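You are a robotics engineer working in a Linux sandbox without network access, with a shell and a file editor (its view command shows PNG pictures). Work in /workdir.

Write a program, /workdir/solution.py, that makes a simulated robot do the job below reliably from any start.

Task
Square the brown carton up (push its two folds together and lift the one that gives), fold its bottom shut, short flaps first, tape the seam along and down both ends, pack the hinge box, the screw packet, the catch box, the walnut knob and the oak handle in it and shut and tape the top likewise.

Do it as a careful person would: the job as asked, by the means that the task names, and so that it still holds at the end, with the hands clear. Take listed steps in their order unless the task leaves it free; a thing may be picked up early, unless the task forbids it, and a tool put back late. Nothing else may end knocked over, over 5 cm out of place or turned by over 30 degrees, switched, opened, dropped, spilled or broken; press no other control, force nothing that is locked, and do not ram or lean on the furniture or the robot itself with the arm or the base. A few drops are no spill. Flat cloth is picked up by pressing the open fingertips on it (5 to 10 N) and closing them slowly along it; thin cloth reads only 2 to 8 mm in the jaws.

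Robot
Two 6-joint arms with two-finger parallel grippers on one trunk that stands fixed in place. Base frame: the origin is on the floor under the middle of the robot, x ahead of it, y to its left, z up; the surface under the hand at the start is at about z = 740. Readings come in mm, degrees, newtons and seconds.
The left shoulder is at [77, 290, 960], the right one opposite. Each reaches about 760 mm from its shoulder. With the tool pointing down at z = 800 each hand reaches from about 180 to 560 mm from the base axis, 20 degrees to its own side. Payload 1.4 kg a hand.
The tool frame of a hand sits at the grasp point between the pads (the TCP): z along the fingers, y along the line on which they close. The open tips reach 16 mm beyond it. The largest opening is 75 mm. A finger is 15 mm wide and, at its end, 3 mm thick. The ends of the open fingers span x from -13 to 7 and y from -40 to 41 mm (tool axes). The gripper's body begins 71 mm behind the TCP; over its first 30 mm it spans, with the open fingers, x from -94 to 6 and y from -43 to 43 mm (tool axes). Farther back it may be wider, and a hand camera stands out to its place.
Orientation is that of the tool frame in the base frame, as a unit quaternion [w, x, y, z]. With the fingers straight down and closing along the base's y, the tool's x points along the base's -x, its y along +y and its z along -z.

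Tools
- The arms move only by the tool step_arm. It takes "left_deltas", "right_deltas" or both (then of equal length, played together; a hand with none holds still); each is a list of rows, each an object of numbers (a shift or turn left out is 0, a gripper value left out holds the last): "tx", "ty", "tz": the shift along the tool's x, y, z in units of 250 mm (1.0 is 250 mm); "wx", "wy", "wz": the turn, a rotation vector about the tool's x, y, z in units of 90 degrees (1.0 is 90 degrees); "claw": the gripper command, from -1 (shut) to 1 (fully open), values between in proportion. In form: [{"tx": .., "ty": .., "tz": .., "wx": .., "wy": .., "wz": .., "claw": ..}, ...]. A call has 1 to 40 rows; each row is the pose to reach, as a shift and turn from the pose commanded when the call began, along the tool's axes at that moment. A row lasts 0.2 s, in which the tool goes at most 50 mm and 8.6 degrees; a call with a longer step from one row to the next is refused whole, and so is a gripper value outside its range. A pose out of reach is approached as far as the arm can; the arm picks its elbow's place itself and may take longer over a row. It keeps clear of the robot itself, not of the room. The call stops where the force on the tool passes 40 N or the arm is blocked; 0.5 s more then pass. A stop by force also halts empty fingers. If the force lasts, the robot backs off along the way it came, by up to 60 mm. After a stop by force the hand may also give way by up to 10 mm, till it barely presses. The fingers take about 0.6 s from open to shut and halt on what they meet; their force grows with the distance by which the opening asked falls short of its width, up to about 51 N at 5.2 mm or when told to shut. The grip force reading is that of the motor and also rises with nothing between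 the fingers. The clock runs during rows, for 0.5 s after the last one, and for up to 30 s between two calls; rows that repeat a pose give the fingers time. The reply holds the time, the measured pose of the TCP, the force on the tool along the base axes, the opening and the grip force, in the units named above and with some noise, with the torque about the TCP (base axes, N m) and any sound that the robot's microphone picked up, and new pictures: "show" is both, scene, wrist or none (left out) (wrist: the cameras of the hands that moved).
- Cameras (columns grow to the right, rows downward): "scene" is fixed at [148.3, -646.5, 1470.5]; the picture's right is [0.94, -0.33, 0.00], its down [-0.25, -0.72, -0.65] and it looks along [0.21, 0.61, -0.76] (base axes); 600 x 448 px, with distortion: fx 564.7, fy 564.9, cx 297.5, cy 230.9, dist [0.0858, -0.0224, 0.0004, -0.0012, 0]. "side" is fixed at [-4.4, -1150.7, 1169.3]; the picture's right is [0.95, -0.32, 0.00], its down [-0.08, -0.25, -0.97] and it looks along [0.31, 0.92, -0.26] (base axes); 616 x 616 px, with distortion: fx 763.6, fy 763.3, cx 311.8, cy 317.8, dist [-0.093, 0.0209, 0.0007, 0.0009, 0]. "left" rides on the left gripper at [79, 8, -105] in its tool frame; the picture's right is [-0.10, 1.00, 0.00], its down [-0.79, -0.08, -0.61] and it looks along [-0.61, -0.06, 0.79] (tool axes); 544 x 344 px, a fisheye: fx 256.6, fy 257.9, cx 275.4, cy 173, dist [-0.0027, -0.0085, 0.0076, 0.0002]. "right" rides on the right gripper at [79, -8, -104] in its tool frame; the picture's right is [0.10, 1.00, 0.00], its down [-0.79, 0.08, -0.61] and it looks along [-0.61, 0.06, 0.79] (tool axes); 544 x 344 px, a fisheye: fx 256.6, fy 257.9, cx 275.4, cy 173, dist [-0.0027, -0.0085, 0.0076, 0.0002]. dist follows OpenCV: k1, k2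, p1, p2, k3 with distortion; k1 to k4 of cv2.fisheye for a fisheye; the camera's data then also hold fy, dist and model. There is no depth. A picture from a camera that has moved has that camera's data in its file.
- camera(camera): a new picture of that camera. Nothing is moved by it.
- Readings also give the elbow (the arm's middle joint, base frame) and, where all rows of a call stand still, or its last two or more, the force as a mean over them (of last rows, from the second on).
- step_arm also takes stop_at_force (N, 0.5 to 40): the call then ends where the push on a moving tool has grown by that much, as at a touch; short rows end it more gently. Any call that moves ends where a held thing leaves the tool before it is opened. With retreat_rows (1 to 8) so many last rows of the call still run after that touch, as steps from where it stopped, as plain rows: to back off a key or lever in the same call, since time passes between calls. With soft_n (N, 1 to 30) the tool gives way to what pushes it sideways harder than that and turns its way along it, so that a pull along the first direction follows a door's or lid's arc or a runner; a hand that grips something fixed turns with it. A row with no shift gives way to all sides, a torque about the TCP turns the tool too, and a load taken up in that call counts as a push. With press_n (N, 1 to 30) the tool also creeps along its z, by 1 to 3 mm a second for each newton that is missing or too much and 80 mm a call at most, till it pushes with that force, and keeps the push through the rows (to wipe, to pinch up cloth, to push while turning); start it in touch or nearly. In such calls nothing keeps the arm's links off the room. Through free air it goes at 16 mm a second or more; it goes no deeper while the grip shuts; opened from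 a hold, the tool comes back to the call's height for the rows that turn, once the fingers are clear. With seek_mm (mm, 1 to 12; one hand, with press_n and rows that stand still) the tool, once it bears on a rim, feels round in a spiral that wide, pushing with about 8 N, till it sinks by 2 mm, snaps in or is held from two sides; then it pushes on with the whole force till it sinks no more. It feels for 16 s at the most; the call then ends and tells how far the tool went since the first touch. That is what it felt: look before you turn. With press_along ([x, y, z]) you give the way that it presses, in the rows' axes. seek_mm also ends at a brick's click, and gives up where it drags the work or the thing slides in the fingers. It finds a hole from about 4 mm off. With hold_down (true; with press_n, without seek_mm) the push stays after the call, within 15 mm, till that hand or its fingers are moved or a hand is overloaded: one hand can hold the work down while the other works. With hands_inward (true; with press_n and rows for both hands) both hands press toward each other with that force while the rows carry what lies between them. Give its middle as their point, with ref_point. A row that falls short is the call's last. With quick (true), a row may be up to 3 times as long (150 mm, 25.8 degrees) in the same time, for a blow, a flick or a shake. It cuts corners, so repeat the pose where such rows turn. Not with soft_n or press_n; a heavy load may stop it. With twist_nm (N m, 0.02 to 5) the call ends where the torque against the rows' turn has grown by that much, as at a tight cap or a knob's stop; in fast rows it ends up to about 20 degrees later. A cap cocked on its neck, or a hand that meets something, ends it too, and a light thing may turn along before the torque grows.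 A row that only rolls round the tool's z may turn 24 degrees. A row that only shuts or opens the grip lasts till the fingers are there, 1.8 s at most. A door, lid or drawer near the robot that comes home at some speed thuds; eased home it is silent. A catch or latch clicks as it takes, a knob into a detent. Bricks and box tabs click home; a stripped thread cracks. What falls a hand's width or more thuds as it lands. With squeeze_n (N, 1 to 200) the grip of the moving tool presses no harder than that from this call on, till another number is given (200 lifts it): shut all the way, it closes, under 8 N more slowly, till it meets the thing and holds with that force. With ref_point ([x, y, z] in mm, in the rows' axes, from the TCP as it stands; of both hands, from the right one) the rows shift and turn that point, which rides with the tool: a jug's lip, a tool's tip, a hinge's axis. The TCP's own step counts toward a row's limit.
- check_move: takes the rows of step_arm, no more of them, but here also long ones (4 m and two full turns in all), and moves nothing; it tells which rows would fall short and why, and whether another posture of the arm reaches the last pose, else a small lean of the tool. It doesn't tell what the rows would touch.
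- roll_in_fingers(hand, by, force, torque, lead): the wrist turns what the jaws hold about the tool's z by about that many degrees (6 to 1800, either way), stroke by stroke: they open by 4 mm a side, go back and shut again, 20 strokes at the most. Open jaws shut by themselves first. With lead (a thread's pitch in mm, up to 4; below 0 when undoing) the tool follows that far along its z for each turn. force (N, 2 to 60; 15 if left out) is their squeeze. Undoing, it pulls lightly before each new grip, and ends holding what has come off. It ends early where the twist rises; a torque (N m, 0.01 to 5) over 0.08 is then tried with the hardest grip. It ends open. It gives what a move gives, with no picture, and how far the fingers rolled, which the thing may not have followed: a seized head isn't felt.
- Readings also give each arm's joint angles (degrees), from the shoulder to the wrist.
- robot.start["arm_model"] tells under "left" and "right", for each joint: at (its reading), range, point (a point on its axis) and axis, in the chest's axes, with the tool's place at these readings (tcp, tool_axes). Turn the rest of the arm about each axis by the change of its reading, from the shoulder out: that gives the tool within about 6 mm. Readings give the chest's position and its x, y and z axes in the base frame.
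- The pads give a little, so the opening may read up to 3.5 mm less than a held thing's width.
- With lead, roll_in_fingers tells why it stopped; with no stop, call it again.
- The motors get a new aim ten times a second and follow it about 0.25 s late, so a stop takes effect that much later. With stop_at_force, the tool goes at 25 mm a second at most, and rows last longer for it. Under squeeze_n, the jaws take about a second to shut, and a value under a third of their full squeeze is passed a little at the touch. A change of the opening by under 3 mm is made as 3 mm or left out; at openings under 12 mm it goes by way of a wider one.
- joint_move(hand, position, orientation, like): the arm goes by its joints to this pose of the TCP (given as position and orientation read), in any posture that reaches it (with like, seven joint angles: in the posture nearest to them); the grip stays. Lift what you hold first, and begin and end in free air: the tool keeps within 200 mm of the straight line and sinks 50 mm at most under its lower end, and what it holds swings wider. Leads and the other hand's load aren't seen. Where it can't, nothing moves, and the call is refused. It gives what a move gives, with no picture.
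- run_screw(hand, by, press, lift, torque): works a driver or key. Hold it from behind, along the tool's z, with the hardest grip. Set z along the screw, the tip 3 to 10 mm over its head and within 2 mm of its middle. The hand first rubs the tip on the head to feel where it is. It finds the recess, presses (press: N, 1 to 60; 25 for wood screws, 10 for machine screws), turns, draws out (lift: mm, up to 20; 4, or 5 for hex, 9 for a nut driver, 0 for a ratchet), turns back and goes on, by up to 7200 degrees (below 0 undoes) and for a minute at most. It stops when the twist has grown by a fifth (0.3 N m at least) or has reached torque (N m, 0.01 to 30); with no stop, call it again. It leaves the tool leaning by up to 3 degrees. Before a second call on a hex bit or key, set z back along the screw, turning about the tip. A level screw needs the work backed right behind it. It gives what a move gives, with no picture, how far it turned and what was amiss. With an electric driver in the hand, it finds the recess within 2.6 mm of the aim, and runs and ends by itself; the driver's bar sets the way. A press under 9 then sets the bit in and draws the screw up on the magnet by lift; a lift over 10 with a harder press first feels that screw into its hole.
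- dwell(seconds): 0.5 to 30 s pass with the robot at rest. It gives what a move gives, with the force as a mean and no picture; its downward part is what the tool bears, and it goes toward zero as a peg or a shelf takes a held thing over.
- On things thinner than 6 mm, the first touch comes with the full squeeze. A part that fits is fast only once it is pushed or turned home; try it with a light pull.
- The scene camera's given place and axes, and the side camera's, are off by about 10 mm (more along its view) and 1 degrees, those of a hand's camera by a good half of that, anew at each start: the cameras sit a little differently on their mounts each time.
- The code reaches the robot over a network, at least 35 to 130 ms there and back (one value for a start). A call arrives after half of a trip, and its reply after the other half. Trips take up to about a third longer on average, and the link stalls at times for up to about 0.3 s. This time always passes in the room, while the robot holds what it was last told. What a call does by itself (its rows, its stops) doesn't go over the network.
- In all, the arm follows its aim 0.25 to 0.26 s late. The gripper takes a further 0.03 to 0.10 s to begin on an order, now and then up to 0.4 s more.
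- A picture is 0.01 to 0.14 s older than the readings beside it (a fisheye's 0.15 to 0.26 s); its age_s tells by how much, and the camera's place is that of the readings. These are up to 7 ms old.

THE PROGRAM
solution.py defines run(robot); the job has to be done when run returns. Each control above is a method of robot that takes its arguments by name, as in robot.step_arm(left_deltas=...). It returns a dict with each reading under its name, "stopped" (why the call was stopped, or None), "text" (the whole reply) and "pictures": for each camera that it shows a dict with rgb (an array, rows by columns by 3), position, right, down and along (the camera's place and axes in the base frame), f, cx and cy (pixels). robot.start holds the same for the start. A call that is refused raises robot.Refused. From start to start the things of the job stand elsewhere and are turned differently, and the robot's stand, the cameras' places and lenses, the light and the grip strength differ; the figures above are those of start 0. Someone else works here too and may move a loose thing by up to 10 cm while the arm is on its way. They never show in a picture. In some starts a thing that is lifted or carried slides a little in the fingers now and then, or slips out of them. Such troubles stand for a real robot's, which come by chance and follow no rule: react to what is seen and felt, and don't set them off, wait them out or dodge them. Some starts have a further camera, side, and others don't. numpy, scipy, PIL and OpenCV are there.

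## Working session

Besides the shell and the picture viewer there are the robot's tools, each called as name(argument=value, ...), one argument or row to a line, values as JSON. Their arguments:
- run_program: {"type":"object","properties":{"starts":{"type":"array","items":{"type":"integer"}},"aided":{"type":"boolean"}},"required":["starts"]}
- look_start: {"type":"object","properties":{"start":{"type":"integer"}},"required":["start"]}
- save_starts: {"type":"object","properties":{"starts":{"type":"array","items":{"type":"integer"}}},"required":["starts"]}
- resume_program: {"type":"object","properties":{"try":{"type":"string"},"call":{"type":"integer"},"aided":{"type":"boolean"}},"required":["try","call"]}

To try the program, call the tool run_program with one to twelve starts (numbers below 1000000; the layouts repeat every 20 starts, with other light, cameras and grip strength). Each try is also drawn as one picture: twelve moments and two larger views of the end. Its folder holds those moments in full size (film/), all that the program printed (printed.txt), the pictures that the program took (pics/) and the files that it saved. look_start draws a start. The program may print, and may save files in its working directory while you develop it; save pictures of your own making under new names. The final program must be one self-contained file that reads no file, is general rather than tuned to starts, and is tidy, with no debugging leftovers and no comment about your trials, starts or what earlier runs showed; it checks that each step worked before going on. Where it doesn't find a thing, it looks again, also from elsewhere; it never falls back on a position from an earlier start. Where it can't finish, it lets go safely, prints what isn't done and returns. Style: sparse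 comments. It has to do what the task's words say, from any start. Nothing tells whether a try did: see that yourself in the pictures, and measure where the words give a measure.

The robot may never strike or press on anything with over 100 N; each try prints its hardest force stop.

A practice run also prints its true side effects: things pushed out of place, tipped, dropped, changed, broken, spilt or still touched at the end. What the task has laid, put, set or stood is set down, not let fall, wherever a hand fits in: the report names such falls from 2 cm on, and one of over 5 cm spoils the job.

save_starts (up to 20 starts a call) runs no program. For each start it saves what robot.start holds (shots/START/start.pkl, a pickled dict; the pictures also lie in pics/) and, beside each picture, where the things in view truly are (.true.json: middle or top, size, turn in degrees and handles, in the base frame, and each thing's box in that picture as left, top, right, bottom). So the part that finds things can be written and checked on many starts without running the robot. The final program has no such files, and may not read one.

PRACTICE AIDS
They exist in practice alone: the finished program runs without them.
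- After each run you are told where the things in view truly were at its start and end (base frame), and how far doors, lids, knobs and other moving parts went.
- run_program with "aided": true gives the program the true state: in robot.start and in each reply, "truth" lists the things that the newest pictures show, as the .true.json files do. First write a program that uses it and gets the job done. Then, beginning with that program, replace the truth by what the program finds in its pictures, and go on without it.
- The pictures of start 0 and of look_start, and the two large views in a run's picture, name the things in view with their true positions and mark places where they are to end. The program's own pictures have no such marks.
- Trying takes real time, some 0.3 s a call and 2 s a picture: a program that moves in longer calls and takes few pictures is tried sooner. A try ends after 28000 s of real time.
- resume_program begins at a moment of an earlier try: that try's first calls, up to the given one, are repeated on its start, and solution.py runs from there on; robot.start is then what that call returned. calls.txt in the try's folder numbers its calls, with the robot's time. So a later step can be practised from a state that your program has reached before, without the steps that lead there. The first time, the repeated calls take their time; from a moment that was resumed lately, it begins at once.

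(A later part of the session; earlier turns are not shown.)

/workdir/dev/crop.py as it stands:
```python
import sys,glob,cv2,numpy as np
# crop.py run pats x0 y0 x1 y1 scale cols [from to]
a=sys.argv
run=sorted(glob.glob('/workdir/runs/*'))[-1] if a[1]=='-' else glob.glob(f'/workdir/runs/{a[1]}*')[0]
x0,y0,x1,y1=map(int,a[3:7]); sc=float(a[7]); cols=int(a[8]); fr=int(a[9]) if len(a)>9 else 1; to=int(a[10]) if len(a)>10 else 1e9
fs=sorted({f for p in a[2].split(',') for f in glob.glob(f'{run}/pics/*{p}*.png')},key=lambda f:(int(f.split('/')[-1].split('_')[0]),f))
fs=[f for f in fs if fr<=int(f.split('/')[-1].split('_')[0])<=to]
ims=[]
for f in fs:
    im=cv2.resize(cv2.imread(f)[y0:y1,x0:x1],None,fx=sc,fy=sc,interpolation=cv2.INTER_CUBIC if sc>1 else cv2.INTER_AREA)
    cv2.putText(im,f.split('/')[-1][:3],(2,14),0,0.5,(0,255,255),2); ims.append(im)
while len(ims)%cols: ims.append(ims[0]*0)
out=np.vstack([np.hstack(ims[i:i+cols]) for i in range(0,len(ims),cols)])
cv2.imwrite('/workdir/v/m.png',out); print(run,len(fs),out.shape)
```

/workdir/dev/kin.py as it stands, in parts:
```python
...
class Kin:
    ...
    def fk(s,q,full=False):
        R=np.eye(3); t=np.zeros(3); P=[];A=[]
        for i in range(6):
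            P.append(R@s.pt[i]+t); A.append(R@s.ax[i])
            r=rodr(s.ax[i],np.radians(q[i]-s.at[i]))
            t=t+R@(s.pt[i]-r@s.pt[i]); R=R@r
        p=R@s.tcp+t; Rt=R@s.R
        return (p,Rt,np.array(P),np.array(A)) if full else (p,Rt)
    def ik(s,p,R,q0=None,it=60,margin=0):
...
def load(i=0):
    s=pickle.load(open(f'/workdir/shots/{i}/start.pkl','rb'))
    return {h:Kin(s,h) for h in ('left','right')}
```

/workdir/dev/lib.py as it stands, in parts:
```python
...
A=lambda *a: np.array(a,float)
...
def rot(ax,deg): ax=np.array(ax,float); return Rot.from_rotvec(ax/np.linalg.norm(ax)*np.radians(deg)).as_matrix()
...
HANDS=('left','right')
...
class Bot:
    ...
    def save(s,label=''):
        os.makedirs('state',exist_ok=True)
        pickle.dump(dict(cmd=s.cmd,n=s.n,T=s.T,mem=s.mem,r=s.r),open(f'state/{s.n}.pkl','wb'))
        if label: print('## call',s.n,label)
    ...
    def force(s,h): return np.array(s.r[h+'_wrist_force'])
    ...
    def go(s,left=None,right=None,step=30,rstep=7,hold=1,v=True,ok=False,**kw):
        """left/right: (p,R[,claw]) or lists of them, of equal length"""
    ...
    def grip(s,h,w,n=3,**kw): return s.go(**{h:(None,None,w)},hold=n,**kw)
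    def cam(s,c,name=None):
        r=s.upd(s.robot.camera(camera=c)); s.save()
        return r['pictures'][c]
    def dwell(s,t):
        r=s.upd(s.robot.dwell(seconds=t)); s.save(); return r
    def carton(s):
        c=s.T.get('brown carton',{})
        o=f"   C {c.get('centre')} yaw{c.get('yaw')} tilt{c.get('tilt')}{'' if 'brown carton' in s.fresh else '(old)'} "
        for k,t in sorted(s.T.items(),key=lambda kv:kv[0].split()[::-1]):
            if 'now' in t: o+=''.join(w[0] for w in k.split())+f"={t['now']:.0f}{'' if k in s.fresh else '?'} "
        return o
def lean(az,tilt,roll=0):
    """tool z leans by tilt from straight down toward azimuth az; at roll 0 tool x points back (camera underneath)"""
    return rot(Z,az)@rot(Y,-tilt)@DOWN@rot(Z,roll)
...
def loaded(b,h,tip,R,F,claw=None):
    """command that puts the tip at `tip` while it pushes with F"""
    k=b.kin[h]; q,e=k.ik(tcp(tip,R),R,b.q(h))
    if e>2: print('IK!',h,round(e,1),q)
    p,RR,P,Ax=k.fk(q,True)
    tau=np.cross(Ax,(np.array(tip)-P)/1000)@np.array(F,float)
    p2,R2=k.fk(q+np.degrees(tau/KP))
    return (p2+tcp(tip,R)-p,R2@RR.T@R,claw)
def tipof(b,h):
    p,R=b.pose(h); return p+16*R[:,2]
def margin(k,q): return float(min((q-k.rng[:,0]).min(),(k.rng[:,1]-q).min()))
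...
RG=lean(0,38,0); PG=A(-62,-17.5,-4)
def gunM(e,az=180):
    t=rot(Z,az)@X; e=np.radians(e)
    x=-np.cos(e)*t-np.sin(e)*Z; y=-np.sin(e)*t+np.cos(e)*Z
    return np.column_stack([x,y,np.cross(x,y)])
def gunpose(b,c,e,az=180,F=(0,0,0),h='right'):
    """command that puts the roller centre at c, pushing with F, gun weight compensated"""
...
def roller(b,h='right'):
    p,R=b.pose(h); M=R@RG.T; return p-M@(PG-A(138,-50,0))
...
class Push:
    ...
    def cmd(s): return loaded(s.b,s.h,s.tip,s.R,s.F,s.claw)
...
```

```bash
cd /workdir; cat > solution.py <<'E'
import sys; sys.path.insert(0,'/workdir/dev')
from lib import *
@guard
def run(robot):
    b=Bot(robot,('038_start1',105))
    def st(s): b.cam('side'); print(s,'L',tipof(b,'left')-C,b.force('left'),'R',tipof(b,'right')-C,b.force('right'),b.carton()[:75])
    C=A(411.5,-52.5,902); psi=2; a=rot(Z,psi)@X; l=np.cross(Z,a)
    def pose(h,lat,z,k=58,Fh=0,Fv=0):
        s=1 if h=='left' else -1
        R=lean(psi-90*s,k)
        return loaded(b,h,C+s*l*lat+z*Z,R,-s*l*Fh-Fv*Z,75)
    def two(*ws,**kw): b.go(**{h:[pose(h,*w) for w in ws] for h in HANDS},v=0,**kw)
    two((130,80),(90,54))
    for ws in ([(68,54,58,1,0)],[(58,53,58,5,1),(50,50,58,6,2)],[(42,46,58,6,4),(36,41,58,5,6)],[(32,30,58,4,8),(32,20,58,2,10)],[(32,8,58,0,12)]):
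        two(*ws,step=8); st(ws[-1])
    b.dwell(6); b.save('both')
    two((50,60),(110,90),step=15); st('free'); b.save('creased')
E
python dev/dry.py 1 | tail -12
```

```text
109 go l [408.   4. 964.] q[ 27  17 102  22  40 -44] | r [ 412. -109.  964.] q[ 11  18  98  50  31 -74] 
(50, 50, 58, 6, 2) L [-3.  43.  54.4] [-0.4  0.   0.3] R [ -0.4 -42.5  54.3] [ 0.2  0.7 -0.5] 
111 go l [405.  -2. 945.] q[ 28  19 103  21  43 -42] | r [ 410. -102.  947.] q[ 13  18 101  45  34 -70] 
(36, 41, 58, 5, 6) L [-5.7 36.6 34.4] [-0.4  0.   0.3] R [ -1.9 -35.6  36.3] [ 0.2  0.7 -0.5] 
113 go l [401.   5. 911.] q[ 29  21 105  19  46 -42] | r [ 409. -108.  916.] q[ 13  20 104  41  38 -69] 
(32, 20, 58, 2, 10) L [-10.3  44.7  -0.2] [-0.4  0.   0.3] R [ -3.5 -42.6   4.1] [ 0.2  0.7 -0.5] 
115 go l [398.  12. 893.] q[ 29  23 107  18  48 -42] | r [ 408. -114.  898.] q[ 13  21 106  39  40 -69] 
(32, 8, 58, 0, 12) L [-13.3  51.9 -19.4] [-0.4  0.   0.3] R [ -4.4 -49.3 -13.7] [ 0.2  0.7 -0.5] 
## call 117 both
118 go l [ 407.   71. 1000.] q[ 18  12  98  41  37 -56] | r [ 416. -176. 1000.] q[  1  20  86  76  32 -92] 
free L [ -3.8 109.9  90. ] [-0.4  0.   0.3] R [   3.8 -109.9   90. ] [ 0.2  0.7 -0.5] 
## call 119 creased
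```

resume_program(
  try="038_start1",
  call=105,
  aided=true,
)

```text
start 1: the program ran to its end; ended at 189 s after 14 calls; force stops 0; side effects: none; picture: runs/043_start1/film.png
truly, at the start (base frame, mm): brown carton middle [423.0, -116.0, 742.0], turned -93.0 degrees; hinge box middle [612.0, 183.0, 761.0], turned -51.0 degrees; brown carton inside top [381.0, -114.0, 808.0], turned -93.0 degrees; screw packet middle [549.0, 113.0, 763.0], turned -40.0 degrees; catch box middle [477.0, 187.0, 759.0], turned -47.0 degrees; walnut knob middle [535.0, 262.0, 765.0], turned -135.0 degrees; oak handle middle [441.0, 288.0, 760.0], turned -129.0 degrees; brown carton front bottom flap middle [342.0, -112.0, 742.0], turned to 0.0 degrees (shut 90.0, open 0.0); brown carton left bottom flap middle [347.0, -82.0, 748.0], turned to 0.0 degrees (shut 90.0, open 0.0); brown carton back bottom flap middle [335.0, -241.0, 750.0], turned to 0.0 degrees (shut 90.0, open 0.0); brown carton left wall middle [424.0, -86.0, 748.0], turned to 2.0 degrees (shut 90.0, open 0.0); brown carton back wall middle [417.0, -245.0, 750.0], turned to 178.0 degrees (shut 90.0, open 0.0); brown carton right bottom flap middle [338.0, -272.0, 744.0], turned to -0.0 degrees (shut 90.0, open 0.0); brown carton right wall middle [415.0, -276.0, 744.0], turned to 2.0 degrees (shut 90.0, open 0.0); brown carton left top flap middle [502.0, -89.0, 748.0], turned to 0.0 degrees (shut 90.0, open 0.0); brown carton front top flap middle [504.0, -120.0, 742.0], turned to 0.0 degrees (shut 90.0, open 0.0)
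truly, at the end (base frame, mm): brown carton middle [412.0, 13.0, 854.0], turned -178.0 degrees; hinge box middle [612.0, 183.0, 761.0], turned -51.0 degrees; screw packet middle [549.0, 113.0, 763.0], turned -40.0 degrees; catch box middle [477.0, 187.0, 759.0], turned -47.0 degrees; walnut knob middle [535.0, 262.0, 765.0], turned -135.0 degrees; oak handle middle [441.0, 288.0, 760.0], turned -129.0 degrees; brown carton front bottom flap middle [413.0, -13.0, 922.0], turned to 52.5 degrees (shut 90.0, open 0.0); brown carton back bottom flap middle [410.0, -94.0, 922.0], turned to 52.5 degrees (shut 90.0, open 0.0); brown carton back wall middle [411.0, -120.0, 854.0], turned to 93.0 degrees (shut 90.0, open 0.0); brown carton right bottom flap middle [348.0, -57.0, 894.0], turned to 96.5 degrees (shut 90.0, open 0.0); brown carton left wall middle [508.0, -50.0, 854.0], turned to 87.0 degrees (shut 90.0, open 0.0); brown carton right wall middle [315.0, -57.0, 854.0], turned to 87.0 degrees (shut 90.0, open 0.0); brown carton front top flap middle [412.0, 13.0, 773.0], turned to 0.9 degrees (shut 90.0, open 0.0); brown carton back top flap middle [411.0, -120.0, 773.0], turned to 0.2 degrees (shut 90.0, open 0.0); brown carton left top flap middle [508.0, -50.0, 777.0], turned to 1.1 degrees (shut 90.0, open 0.0); brown carton right top flap middle [315.0, -57.0, 777.0], turned to 0.0 degrees (shut 90.0, open 0.0)
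truly, parts that move: brown carton front bottom flap turns from 90 (shut) to 0 (open) degrees: 0 at the start, 0 to 90.5 on the way, 52.5 at the end; brown carton left bottom flap turns from 90 (shut) to 0 (open) degrees: 0 at the start, 0 to 96.8 on the way, 96.6 at the end; brown carton back bottom flap turns from 90 (shut) to 0 (open) degrees: 0 at the start, -3.2 to 90.6 on the way, 52.5 at the end; brown carton left wall turns from 90 (shut) to 0 (open) degrees: 2 at the start, 2 to 87 on the way, 87 at the end; brown carton back wall turns from 90 (shut) to 0 (open) degrees: 178 at the start, 93 to 178 on the way, 93 at the end; brown carton right bottom flap turns from 90 (shut) to 0 (open) degrees: -0 at the start, -0 to 96.5 on the way, 96.5 at the end; brown carton right wall turns from 90 (shut) to 0 (open) degrees: 2 at the start, 2 to 87 on the way, 87 at the end; brown carton left top flap turns from 90 (shut) to 0 (open) degrees: 0 at the start, 0 to 1.1 on the way, 1.1 at the end
(68, 54, 58, 1, 0) L [-2.1 69.3 52.7] [-1.9  2.6  0. ] R [ -0.4 -70.4  50.9] [ 2.2 -2.2  0.1]    C [411.0, 15.0, 854.0] yaw-177.0 tilt90 bbf=2 fbf=5 lbf=97 rbf=96 btf=0 
(50, 50, 58, 6, 2) L [-4.6 48.  52.2] [-2.1  5.2  2.2] R [ -2.2 -47.8  48.2] [ 2.4 -5.5  3.3]    C [412.0, 13.0, 854.0] yaw-178.0 tilt90 bbf=25 fbf=23 lbf=97 rbf=96 btf=
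(36, 41, 58, 5, 6) L [-4.2 34.1 42.6] [-1.6  5.   5.8] R [ -2.6 -36.   38.8] [ 0.8 -4.4  6.1]    C [412.0, 13.0, 854.0] yaw-178.0 tilt90 bbf=43 fbf=42 lbf=97 rbf=96 btf=
(32, 20, 58, 2, 10) L [-4.3 29.8 19.6] [-2.  -0.6  8.1] R [ -3.2 -30.8  15.9] [1.8 1.5 6.8]    C [412.0, 13.0, 854.0] yaw-178.0 tilt90 bbf=73 fbf=72 lbf=97 rbf=96 btf=
(32, 8, 58, 0, 12) L [-9.3 33.4  6.3] [ 0.1 -1.  12.1] R [ -8.  -33.8   2.5] [ 0.3  0.4 12.1]    C [412.0, 14.0, 854.0] yaw-178.0 tilt90 bbf=91 fbf=90 lbf=97 rbf=96 btf=
## call 117 both
free L [ -5.  108.5  89.4] [ 0.  -0.4 -0.7] R [   1.5 -110.4   86.5] [-1.8  0.4 -0.4]    C [412.0, 13.0, 854.0] yaw-178.0 tilt90 bbf=52 fbf=52 lbf=97 rbf=96 btf=
## call 119 creased
```

```bash
cd /workdir; cat runs/028_start0/solution.py; cut -c1-260 runs/028_start0/printed.txt | head -30; python - <<'E'
import pickle
st=pickle.load(open('/workdir/runs/043_start1/state/119.pkl','rb'))
for k,t in st['T'].items():
    if 'gun' in k or 'tape' in k or 'leaf' in k or k=='brown carton': print(k,t)
E
ls runs/028_start0/pics | head -30
```

```text
import sys; sys.path.insert(0,'/workdir/dev')
from lib import *
@guard
def run(robot):
    b=Bot(robot)
    gy=-7; G=rot(Z,gy); Gc=A(329,-476,769)
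    RG=lean(0,38,0); pg=A(-62,-17.5,-4)
    R=G@RG; p=Gc+G@pg
    b.go(right=[(p+A(0,0,150),R,60),(p+A(0,0,50),R,60)],v=0); b.cam('right')
    b.go(right=(p,R,60),step=15); b.grip('right',0); b.cam('side')
    b.go(right=(p+A(0,0,150),R)); b.cam('side'); print(b.T.get('blue tape gun'))
    b.save('gun')
    def gun(c,e,az=180):
        t=rot(Z,az)@X; e=np.radians(e)
        x=-np.cos(e)*t-np.sin(e)*Z; y=-np.sin(e)*t+np.cos(e)*Z
        M=np.column_stack([x,y,np.cross(x,y)])
        return (np.array(c)+M@(pg-A(138,-50,0)),M@RG)
    RL=lean(-70,30,0)
    b.go(left=(tcp(A(330,-60,800),RL),RL,0),v=0)
    b.go(left=loaded(b,'left',A(330,-60,752),RL,-14*Z),step=10)
    b.go(right=[gun(A(430,-170,850),45),gun(A(420,-170,810),45)]); b.cam('side'); b.cam('left'); b.cam('scene')
    print(b.T.get('blue tape gun'))
    b.save('over')
    b.go(right=gun(A(420,-170,745),45),step=5,stop_at_force=8); b.cam('side'); print(b.T.get('blue tape gun'))
    b.save('touch')
3 go r p[ 265.  -485.4  765.4] e[-0.3  0.4  0.4] er[ 0.1 -0.   0. ] F[-0.7  0.1  1. ] o60.0 g0.1 q[-52  14 155 -17  64 -38] 
4 go r p[ 264.3 -488.4  765.1] e[-1.  -2.6  0.1] er[-1.   0.4 -0. ] F[0.  0.3 1.7] o21.9 g51.0 q[-52  14 155 -18  65 -39] 
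6 go r p[ 255.2 -482.   907.7] e[-10.1   3.8  -7.3] er[ 0.4  3.1 -0.8] F[ 0.7 -0.1 -4.8] o21.9 g51.0 q[-52 -16 138  31  67 -38] 
{'name': 'blue tape gun', 'centre': [318.0, -461.0, 910.0], 'size': [307.0, 125.0, 58.0], 'yaw': -7.0, 'tilt': 5, 'foot_top_z': [871.0, 949.0], 'handles': [[223.0, -467.0, 912.0]]}
## call 7 gun
9 go l p[308.4 -27.3 755.7] e[ 3.2 -6.2 13.8] er[-1.2 -0.6 -0.1] F[-2.6  5.4 34.3] o0.0 g36.3 q[ 51  37 110  11  81 -17] 
10 go r p[ 300.8 -168.2  965. ] e[-0.8 -2.2 -9.4] er[-1.5  3.4 -2. ] F[ 1.5 -0.7 -3.4] o21.9 g51.0 q[ -7 -19 154  10  36  82] 
{'name': 'blue tape gun', 'centre': [352.0, -181.0, 932.0], 'size': [307.0, 125.0, 58.0], 'yaw': -2.0, 'tilt': 90, 'foot_top_z': [774.0, 1090.0], 'handles': [[278.0, -178.0, 993.0]]}
## call 13 over
14 go r p[ 304.  -166.2  919.9] e[ 2.4 -0.2 10.5] er[-0.7 -4.6  1.1] F[ 1.   1.  -2.4] o21.9 g51.1 q[ -7  -5 162 -17  33  79] stopped in row 14 (right hand): the force on the tool changed by as much as was asked; the commanded pose now lies on the row's line, 
{'name': 'blue tape gun', 'centre': [360.0, -177.0, 895.0], 'size': [307.0, 125.0, 58.0], 'yaw': 2.0, 'tilt': 91, 'foot_top_z': [746.0, 1044.0], 'handles': [[279.0, -179.0, 944.0]]}
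## call 15 touch
brown carton {'name': 'brown carton', 'centre': [412.0, 13.0, 854.0], 'size': [190.0, 96.0, 4.0], 'yaw': -178.0, 'tilt': 90, 'foot_top_z': [806.0, 902.0]}
blue tape gun {'name': 'blue tape gun', 'centre': [438.0, -567.0, 769.0], 'size': [307.0, 125.0, 58.0], 'yaw': 22.0, 'tilt': 0, 'foot_top_z': [740.0, 798.0], 'handles': [[358.0, -619.0, 769.0]]}
carton leaflet {'name': 'carton leaflet', 'centre': [742.0, -228.0, 873.0], 'size': [420.0, 193.0, 265.0], 'yaw': -83.0, 'tilt': 0, 'foot_top_z': [740.0, 1005.0]}
000_left.json
000_left.png
000_right.json
000_right.png
000_scene.json
000_scene.png
000_side.json
000_side.png
002_right.json
002_right.png
006_side.json
006_side.png
008_side.json
008_side.png
014_side.json
014_side.png
015_left.json
015_left.png
016_scene.json
016_scene.png
018_side.json
018_side.png
```

```bash
cd /workdir; cat > solution.py <<'E'
import sys; sys.path.insert(0,'/workdir/dev')
from lib import *
@guard
def run(robot):
    b=Bot(robot,('043_start1',119))
    def st(s): b.cam('side'); print(s,'L',tipof(b,'left')-C,b.force('left'),'R',roller(b)-C,b.force('right'),b.carton()[:75])
    C=A(411.5,-53.5,902); psi=2; a=rot(Z,psi)@X; l=np.cross(Z,a)
    G=rot(Z,22); p=A(438,-567,769)+G@PG; R=G@RG
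    b.go(right=[(A(350,-330,1000),lean(30,40),60),(p+A(0,0,200),R,60),(p+A(0,0,50),R,60)],v=0)
    b.go(right=(p,R,60),step=15,v=0); b.grip('right',0,squeeze_n=200)
    b.go(right=(p+A(0,0,200),R),v=0)
    RL=lean(psi,40)
    def hold(z,F): return loaded(b,'left',C-68*a+z*Z,RL,-F*Z,50)
    b.go(left=[hold(90,0),hold(50,0)],v=0)
    b.go(left=[hold(30,4),hold(5,16)],step=8,v=0); st('held'); b.save('straddle')
    g=lambda u,z,e=60,Fa=0,Fz=0,lat=0: gunpose(b,C+u*a+z*Z+lat*l,e,psi+180,-Fa*a-Fz*Z)
    b.go(right=[g(125,40,lat=-250),g(135,40)],v=0); st('over'); b.cam('scene'); b.cam('right'); b.save('over')
    b.go(right=[g(130,-55)],v=0); st('down'); b.cam('scene')
    b.go(right=[g(108,-55,Fa=6)],step=8,v=0); st('press'); b.cam('scene'); b.save('press')
    for z in (-35,-15):
        b.go(right=[g(108,z,Fa=6)],step=8,v=0); st(z)
    b.go(right=[g(108,0,Fa=6),g(104,10,Fa=4,Fz=4),g(95,15,Fa=1,Fz=8),g(75,15,Fz=10)],step=8,v=0); st('top'); b.cam('scene')
    b.go(right=[g(40,15,Fz=12)],step=8,v=0); st('top'); b.cam('scene'); b.cam('left'); b.save('top')
    print(b.r['text'])
E
python dev/dry.py 1 | tail -42 | cut -c1-150
```

```text
120 go r [ 387. -606.  815.] q[-51  39  93  35  54 -69] 
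121 go r [ 387. -606.  765.] q[-51  45  96  27  54 -69] 
122 go r [ 387. -606.  765.] q[-51  45  96  27  54 -69] 
123 go r [ 387. -606.  965.] q[-51  31  71  66  54 -69] 
124 go l [333. -56. 964.] q[ 61  25  81  53 125  56] 
125 go l [311. -44. 899.] q[ 61  27  90  48 120  56] 
held L [-91.4  10.4 -16.3] [-0.4  0.   0.3] R [ 173.2 -508.2   67. ] [ 0.2  0.7 -0.5] 
## call 126 straddle
IK! right 80.8 [-22.1  41.6  35.5  88.   32.3  48.9]
INFEASIBLE right -161.0 [(3, array([-43,  39,  48,  88,  57, -43]))] [ 14  17  78  40  43 104] [ 475.5  -44.1 1146. ]
ABORT
```

```bash
cd /workdir; cat > /tmp/t.py <<'E'
import sys; sys.path.insert(0,'/workdir/dev')
from lib import *
K=load(1); k=K['right']
def gp(c,e,az):
    M=gunM(e,az); return np.array(c)+M@(PG-A(138,-50,0)),M@RG
C=A(411.5,-53.5,902)
for u,z,e,lat in [(125,40,60,-250),(125,40,60,-150),(125,40,45,-250),(125,40,30,-250),(60,40,45,-250),(135,40,60,0),(135,40,45,0),(130,-55,60,0),(108,-55,60,0),(108,-55,70,0),(108,-55,85,0),(108,0,60,0),(0,15,60,0),(0,15,45,0),(-95,15,45,0),(-95,15,30,0),(-108,-55,30,0),(-108,-55,10,0),(-108,-55,-10,0)]:
    p,R=gp(C+A(u,lat,z),e,182); best=None
    for q0 in ([0,10,110,20,40,80],[0,-10,150,0,40,80]):
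        q,er=k.ik(p,R,q0)
        if best is None or er<best[1]: best=(q,er)
    print(u,z,e,lat,p.round(),best[0].round(),round(best[1],1),round(margin(k,best[0]),1))
E
python /tmp/t.py; python dev/crop.py 028 side 130 60 500 500 1.3 3 14 18
```

```text
125 40 60 -250 [ 465. -302. 1131.] [-23.  40.  38.  88.  32.  47.] 83.2 0.0
125 40 60 -150 [ 465. -202. 1131.] [-9. 21. 70. 73. 34. 72.] 0.0 14.7
125 40 45 -250 [ 418. -304. 1106.] [-27.  19.  81.  81.  26.  37.] 0.0 6.7
125 40 30 -250 [ 380. -305. 1070.] [-32.   9. 104.  66.  18.  25.] 0.0 15.9
60 40 45 -250 [ 353. -304. 1106.] [-33.   9.  93.  88.  26.  24.] 9.2 0.0
135 40 60 0 [ 475.  -52. 1131.] [ 13.  17.  79.  44.  44. 104.] 0.0 14.4
135 40 45 0 [ 428.  -54. 1106.] [ 15.   1. 108.  16.  48. 102.] 0.0 15.7
130 -55 60 0 [ 470.  -52. 1036.] [ 13.  17. 100.  22.  44. 104.] 0.0 14.2
108 -55 60 0 [ 448.  -52. 1036.] [ 14.  13. 106.  20.  45. 105.] 0.0 13.4
108 -55 70 0 [ 482.  -51. 1046.] [ 13.  23.  87.  38.  43. 105.] 0.0 13.2
108 -55 85 0 [ 534.  -49. 1049.] [ 11.  48.  45.  71.  40. 104.] 0.0 13.8
108 0 60 0 [ 448.  -52. 1091.] [ 14.  11.  96.  32.  45. 105.] 0.0 13.4
0 15 60 0 [ 340.  -52. 1106.] [ 19. -13. 116.  31.  49. 110.] 0.0 7.8
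0 15 45 0 [ 293.  -54. 1081.] [ 24. -28. 138.  12.  56. 109.] 0.0 9.0
-95 15 45 0 [ 198.  -54. 1081.] [ 42. -51. 146.  22.  71. 118.] 2.8 0.0
-95 15 30 0 [ 160.  -55. 1045.] [ 61. -67. 162.  13.  93. 116.] 0.0 2.5
-108 -55 30 0 [147. -55. 975.] [ 69. -73. 175.   3. 100. 118.] 27.1 0.0
-108 -55 10 0 [112. -56. 914.] [ 96. -88. 175.   2. 132. 103.] 148.4 0.0
-108 -55 -10 0 [101. -57. 844.] [144.  98. 175. -88. 178. 118.] 243.0 0.0
/workdir/runs/028_start0 2 (572, 1443, 3)
```

View /workdir/v/m.png

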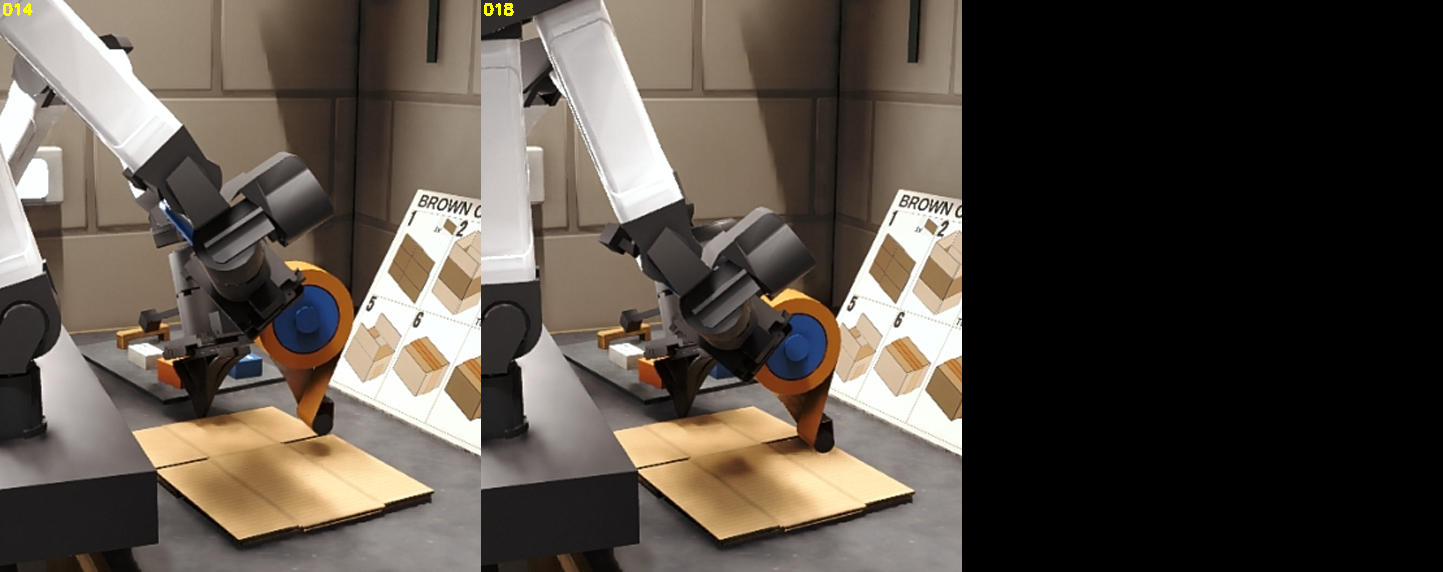

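```bash
cd /workdir; python - <<'E'
s=open('solution.py').read()
s=s.replace("b.go(right=[g(125,40,lat=-250),g(135,40)],v=0)","b.go(right=[g(135,0,30,lat=-260),g(135,40,45,lat=-150),g(135,40,50),g(135,20,60)],v=0)")
open('solution.py','w').write(s)
E
python dev/dry.py 1 | tail -22 | cut -c1-150
```

```text
120 go r [ 387. -606.  815.] q[-51  39  93  35  54 -69] 
121 go r [ 387. -606.  765.] q[-51  45  96  27  54 -69] 
122 go r [ 387. -606.  765.] q[-51  45  96  27  54 -69] 
123 go r [ 387. -606.  965.] q[-51  31  71  66  54 -69] 
124 go l [333. -56. 964.] q[ 61  25  81  53 125  56] 
125 go l [311. -44. 899.] q[ 61  27  90  48 120  56] 
held L [-91.4  10.4 -16.3] [-0.4  0.   0.3] R [ 173.2 -508.2   67. ] [ 0.2  0.7 -0.5] 
## call 126 straddle
INFEASIBLE right -7.2 [(4, array([-46,  35,  62,  86,  47, -46]))] [ 14  17  83  35  43 104] [ 475.7  -44.  1126.1]
ABORT
```

```bash
cd /workdir; cat >> dev/lib.py <<'E'
def jpath(b,h,goal,n=8,q0=None):
    k=b.kin[h]; qa,_=k.ik(*b.cmd[h],b.q(h)); qb,e=k.ik(goal[0],goal[1],qa if q0 is None else q0)
    if e>1: print('IK! jpath',e,qb)
    ws=[k.fk(qa+(qb-qa)*i/n) for i in range(1,n)]
    return ws+[goal]
E
python - <<'E'
s=open('solution.py').read()
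s=s.replace("b.go(right=(p+A(0,0,200),R),v=0)","b.go(right=(p+A(0,0,150),R),v=0)")
s=s.replace("b.go(right=[g(135,0,30,lat=-260),g(135,40,45,lat=-150),g(135,40,50),g(135,20,60)],v=0)","b.go(right=jpath(b,'right',g(135,40,45,lat=-150))+[g(135,40,50),g(135,20,60)],v=0)")
open('solution.py','w').write(s)
E
python dev/dry.py 1 | tail -22 | cut -c1-150
```

```text
124 go l [333. -56. 964.] q[ 61  25  81  53 125  56] 
125 go l [311. -44. 899.] q[ 61  27  90  48 120  56] 
held L [-91.4  10.4 -16.3] [-0.4  0.   0.3] R [ 173.2 -508.2   17. ] [ 0.2  0.7 -0.5] 
## call 126 straddle
127 go r [ 476.  -44. 1126.] q[ 14  17  83  35  43 104] 
over L [-91.4  10.4 -16.3] [-0.4  0.   0.3] R [148.7  17.1  40. ] [ 0.2  0.7 -0.5] 
## call 130 over
131 go r [ 472.  -44. 1051.] q[ 14  17 100  18  43 104] 
down L [-91.4  10.4 -16.3] [-0.4  0.   0.3] R [144.5  17.1 -35.1] [ 0.2  0.7 -0.5] 
134 go r [ 429.  -43. 1042.] q[ 15  13 106  24  40 108] 
press L [-91.4  10.4 -16.3] [-0.4  0.   0.3] R [ 63.8  23.5 -57.1] [ 0.2  0.7 -0.5] 
## call 136 press
137 go r [ 429.  -43. 1062.] q[ 15  12 103  28  40 108] 
-35 L [-91.4  10.4 -16.3] [-0.4  0.   0.3] R [ 63.9  23.5 -36.8] [ 0.2  0.7 -0.5] 
139 go r [ 429.  -44. 1082.] q[ 15  11  99  33  40 108] 
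-15 L [-91.4  10.4 -16.3] [-0.4  0.   0.3] R [ 64.   23.5 -16.5] [ 0.2  0.7 -0.5] 
141 go r [ 410.  -54. 1088.] q[ 16   4 101  38  48 108] 
top L [-91.4  10.4 -16.3] [-0.4  0.   0.3] R [ 50.3 -13.8  -9.7] [ 0.2  0.7 -0.5] 
144 go r [ 373.  -58. 1081.] q[ 17  -3 109  38  50 110] 
top L [-91.4  10.4 -16.3] [-0.4  0.   0.3] R [  6.2 -21.5 -17.5] [ 0.2  0.7 -0.5] 
## call 147 top
```

resume_program(
  try="043_start1",
  call=119,
  aided=true,
)

```text
start 1: the program ran to its end; ended at 226 s after 25 calls; force stops 0; side effects: fit carton back bottom is still touched; fit carton front bottom is still touched; fit gun is still touched; picture: runs/044_start1/film.png
truly, at the start (base frame, mm): brown carton middle [423.0, -116.0, 742.0], turned -93.0 degrees; hinge box middle [612.0, 183.0, 761.0], turned -51.0 degrees; brown carton inside top [381.0, -114.0, 808.0], turned -93.0 degrees; screw packet middle [549.0, 113.0, 763.0], turned -40.0 degrees; catch box middle [477.0, 187.0, 759.0], turned -47.0 degrees; walnut knob middle [535.0, 262.0, 765.0], turned -135.0 degrees; oak handle middle [441.0, 288.0, 760.0], turned -129.0 degrees; brown carton front bottom flap middle [342.0, -112.0, 742.0], turned to 0.0 degrees (shut 90.0, open 0.0); brown carton left bottom flap middle [347.0, -82.0, 748.0], turned to 0.0 degrees (shut 90.0, open 0.0); brown carton back bottom flap middle [335.0, -241.0, 750.0], turned to 0.0 degrees (shut 90.0, open 0.0); brown carton left wall middle [424.0, -86.0, 748.0], turned to 2.0 degrees (shut 90.0, open 0.0); brown carton back wall middle [417.0, -245.0, 750.0], turned to 178.0 degrees (shut 90.0, open 0.0); brown carton right bottom flap middle [338.0, -272.0, 744.0], turned to -0.0 degrees (shut 90.0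, open 0.0); brown carton right wall middle [415.0, -276.0, 744.0], turned to 2.0 degrees (shut 90.0, open 0.0); brown carton left top flap middle [502.0, -89.0, 748.0], turned to 0.0 degrees (shut 90.0, open 0.0); brown carton front top flap middle [504.0, -120.0, 742.0], turned to 0.0 degrees (shut 90.0, open 0.0)
truly, at the end (base frame, mm): brown carton middle [405.0, 15.0, 854.0], turned -176.0 degrees; hinge box middle [612.0, 183.0, 761.0], turned -51.0 degrees; brown carton inside top [409.0, -52.0, 896.0], turned -176.0 degrees; screw packet middle [549.0, 113.0, 763.0], turned -40.0 degrees; catch box middle [477.0, 187.0, 759.0], turned -47.0 degrees; walnut knob middle [535.0, 262.0, 765.0], turned -135.0 degrees; oak handle middle [441.0, 288.0, 760.0], turned -129.0 degrees; brown carton right bottom flap middle [343.0, -57.0, 894.0], turned to 96.5 degrees (shut 90.0, open 0.0); brown carton right wall middle [310.0, -58.0, 854.0], turned to 87.7 degrees (shut 90.0, open 0.0); brown carton back bottom flap middle [406.0, -86.0, 902.0], turned to 90.6 degrees (shut 90.0, open 0.0); brown carton front bottom flap middle [407.0, -18.0, 904.0], turned to 86.6 degrees (shut 90.0, open 0.0); blue tape gun middle [454.0, -60.0, 1052.0], turned -5.0 degrees; brown carton back wall middle [408.0, -119.0, 854.0], turned to 92.3 degrees (shut 90.0, open 0.0); brown carton left bottom flap middle [471.0, -47.0, 894.0], turned to 96.6 degrees (shut 90.0, open 0.0); brown carton right top flap middle [310.0, -58.0, 776.0], turned to 0.0 degrees (shut 90.0, open 0.0); brown carton back top flap middle [408.0, -117.0, 773.0], turned to 3.4 degrees (shut 90.0, open 0.0)
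truly, parts that move: brown carton front bottom flap turns from 90 (shut) to 0 (open) degrees: 0 at the start, 0 to 90.5 on the way, 86.6 at the end; brown carton left bottom flap turns from 90 (shut) to 0 (open) degrees: 0 at the start, 0 to 96.8 on the way, 96.6 at the end; brown carton back bottom flap turns from 90 (shut) to 0 (open) degrees: 0 at the start, -3.2 to 90.6 on the way, 90.6 at the end; brown carton left wall turns from 90 (shut) to 0 (open) degrees: 2 at the start, 2 to 87 on the way, 87 at the end; brown carton back wall turns from 90 (shut) to 0 (open) degrees: 178 at the start, 92.3 to 178 on the way, 92.3 at the end; brown carton right bottom flap turns from 90 (shut) to 0 (open) degrees: -0 at the start, -0 to 96.5 on the way, 96.5 at the end; brown carton right wall turns from 90 (shut) to 0 (open) degrees: 2 at the start, 2 to 87.7 on the way, 87.7 at the end; brown carton left top flap turns from 90 (shut) to 0 (open) degrees: 0 at the start, 0 to 1.1 on the way, 1.1 at the end
122 go r p[ 388.  -605.9  767.5] e[0.9 0.6 2.5] er[ 0.5 -0.8  0.1] F[-1.8 -1.8  6.8] o21.8 g49.8 q[-52  45  96  27  53 -70] 
held L [-74.7   1.6   3.6] [-1.5  1.1 17.1] R [ 168.2 -508.9    4.6] [-0.9  0.  -4.5]    C [412.0, 15.0, 854.0] yaw-179.0 tilt90 bbf=91 fbf=86 lbf=97 rbf=96 btf=
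## call 126 straddle
over L [-74.6   1.4   3.6] [-1.5  1.1 16.6] R [132.3   6.1  19.1] [-2.4  0.5 -4.5]    C [412.0, 14.0, 854.0] yaw-179.0 tilt90 bbf=91 fbf=86 lbf=97 rbf=96 btf=
## call 130 over
down L [-74.6   1.4   3.6] [-1.   0.9 15.4] R [126.    4.4 -57.5] [-1.8 -0.7 -5.1]    C [412.0, 14.0, 854.0] yaw-179.0 tilt90 bbf=91 fbf=86 lbf=97 rbf=96 btf=
press L [-75.1   0.8   3.4] [-2.4  1.6 16.6] R [112.    8.9 -51.8] [ 8.5  1.2 -3. ]    C [408.0, 14.0, 855.0] yaw-177.0 tilt90 bbf=91 fbf=86 lbf=97 rbf=96 btf=
## call 136 press
-35 L [-75.1   0.8   3.4] [-1.6  0.5 15.4] R [102.7   7.  -37.3] [ 5.2  0.1 -3.1]    C [406.0, 15.0, 854.0] yaw-176.0 tilt90 bbf=91 fbf=86 lbf=97 rbf=96 btf=
-15 L [-75.1   0.8   3.4] [-1.1  1.2 16.3] R [ 94.3   5.6 -21.6] [ 5.9  0.5 -3.7]    C [406.0, 15.0, 854.0] yaw-176.0 tilt90 bbf=91 fbf=86 lbf=97 rbf=96 btf=
141 go r p[ 423.1  -57.2 1083. ] e[13.1 -2.7 -4.8] er[-3.2 -7.7 -0.8] F[ 6.9 -1.  -3.1] o21.8 g50.2 q[ 16   4 103  32  53 104] heard: rip
top L [-75.6   0.8   3.4] [-2.3  2.1 17.6] R [ 88.8 -28.   -4.8] [ 6.9 -1.  -3.1]    C [405.0, 15.0, 855.0] yaw-176.0 tilt90 bbf=91 fbf=86 lbf=97 rbf=96 btf=
144 go r p[ 402.8  -58.  1086.2] e[30.  -0.1  4.8] er[ -2.4 -11.6  -0.2] F[ 6.4  0.1 -0.5] o21.8 g50.2 q[ 17  -2 108  30  54 105] right hand out of reach, approached as far as the arm can: row 4 (row 4: the arm would meet the other arm; short by 4.0 mm and 0.0 degrees)
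ABORT
```

```bash
cd /workdir; python dev/crop.py - side 150 60 470 420 1.2 4; cp v/m.png v/a.png; python dev/mont.py - scene 2 1.0; python -c "
import cv2,numpy as np
a=cv2.imread('v/a.png');print(a.shape)"
```

```text
/workdir/runs/044_start1 8 (864, 1536, 3)
/workdir/runs/044_start1 4 (688, 922, 3)
(864, 1536, 3)
```

View /workdir/v/a.png

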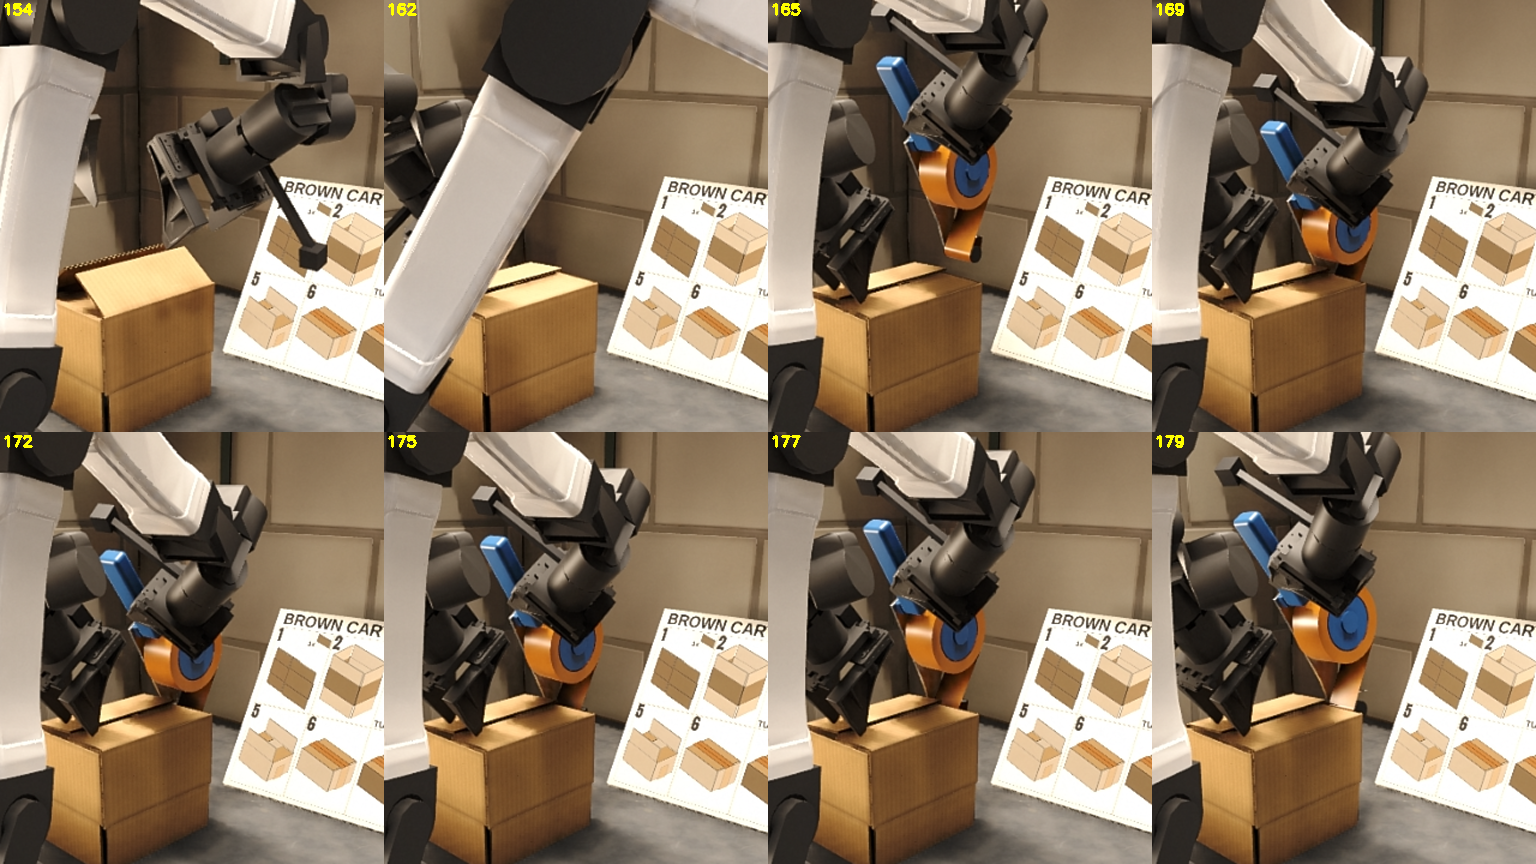

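```bash
cd /workdir; ls runs/044_start1 runs/044_start1/film; tail -12 runs/044_start1/calls.txt | cut -c1-200; python dev/crop.py - side 290 240 420 340 5 2 175 179; cp v/m.png v/a.png; python dev/crop.py - scene 230 60 430 260 3 2 170 190
```

```text
runs/044_start1:
calls.txt
film
film.png
pics
printed.txt
solution.py
state

runs/044_start1/film:
00_168s.png
01_178s.png
02_189s.png
03_189s.png
04_200s.png
05_215s.png
06_215s.png
07_217s.png
08_219s.png
09_219s.png
10_225s.png
11_226s.png
133 216.7 s camera
134 218.7 s step_arm
135 218.8 s camera
136 219.0 s camera
137 220.4 s step_arm
138 220.5 s camera
139 222.0 s step_arm
140 222.1 s camera
141 224.3 s step_arm
142 224.4 s camera
143 224.6 s camera
144 226.0 s step_arm
/workdir/runs/044_start1 3 (1000, 1300, 3)
/workdir/runs/044_start1 3 (1200, 1200, 3)
```

View /workdir/v/a.png

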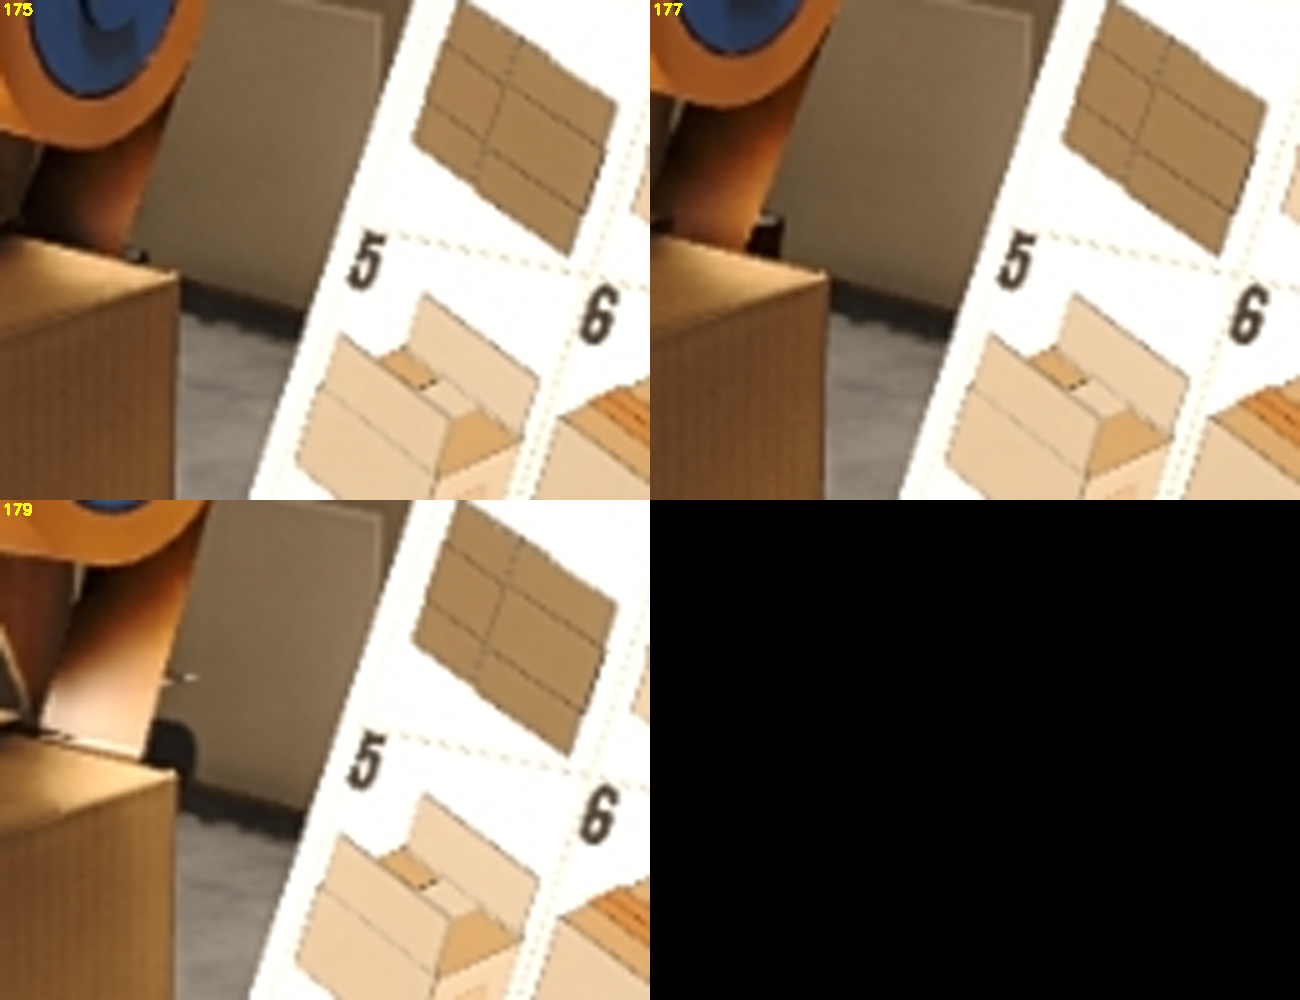

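```bash
cd /workdir; python -c "
import cv2
a=cv2.imread('runs/044_start1/film.png');print(a.shape)
h=a.shape[0]; cv2.imwrite('v/a.png',a[int(h*0.55):])"
```

```text
(1000, 1280, 3)
```

View /workdir/v/a.png

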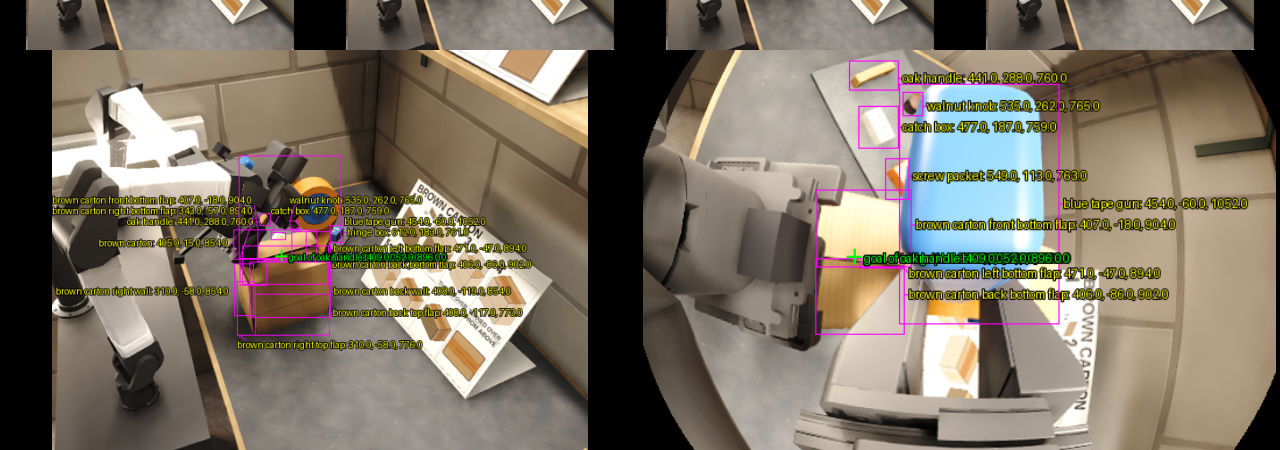

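```bash
cd /workdir; cat > solution.py <<'E'
import sys; sys.path.insert(0,'/workdir/dev')
from lib import *
@guard
def run(robot):
    b=Bot(robot,('044_start1',130))
    def st(s): b.cam('side'); print(s,'L',tipof(b,'left')-C,b.force('left'),'R',roller(b)-C,b.force('right'),b.carton()[:75])
    C=A(411.5,-53.5,902); psi=2; a=rot(Z,psi)@X; l=np.cross(Z,a)
    RL=lean(psi-35,52)
    def hold(z,F): return loaded(b,'left',C-62*a+z*Z+4*l,RL,-F*Z,60)
    b.go(left=[hold(30,4),hold(50,0)],step=8,v=0)
    b.go(left=[hold(30,4),hold(5,18)],step=8,v=0); st('held')
    g=lambda u,z,e=60,Fa=0,Fz=0,lat=0: gunpose(b,C+u*a+z*Z+lat*l,e,psi+180,-Fa*a-Fz*Z)
    b.go(right=[g(130,-20,75),g(128,-50,90)],v=0); st('down'); b.save('down')
    b.go(right=[g(106,-50,90,Fa=4)],step=8,v=0); st('press'); b.save('press')
    for z in (-35,-20,-5):
        b.go(right=[g(106,z,90+(z+50)*-0.2,Fa=4)],step=8,v=0); st(z)
    b.go(right=[g(106,8,76,Fa=3),g(100,18,72,Fa=2,Fz=1),g(88,18,68,Fa=2,Fz=4)],step=8,v=0); st('top'); b.cam('scene')
    for u in (65,35):
        b.go(right=[g(u,15,60,Fa=2,Fz=8)],step=8,v=0); st('top'); b.cam('scene'); b.cam('left'); b.save('top')
E
python dev/dry.py 1 | tail -32 | cut -c1-150 | grep -v ' L '
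```

```text
131 go l [339. -45. 962.] q[ 56   6 115   9 108  15] 
132 go l [305.  -6. 873.] q[ 56  11 123  11 106  15] 
IK! right 19.6 [ 10.9  69.2   4.2  88.   38.7 106.9]
INFEASIBLE right -19.4 [(4, array([ 11,  62,  14,  85,  37, 105]))] [ 11  70   2  88  36 106] [ 571.3  -40.7 1065.1]
ABORT
```

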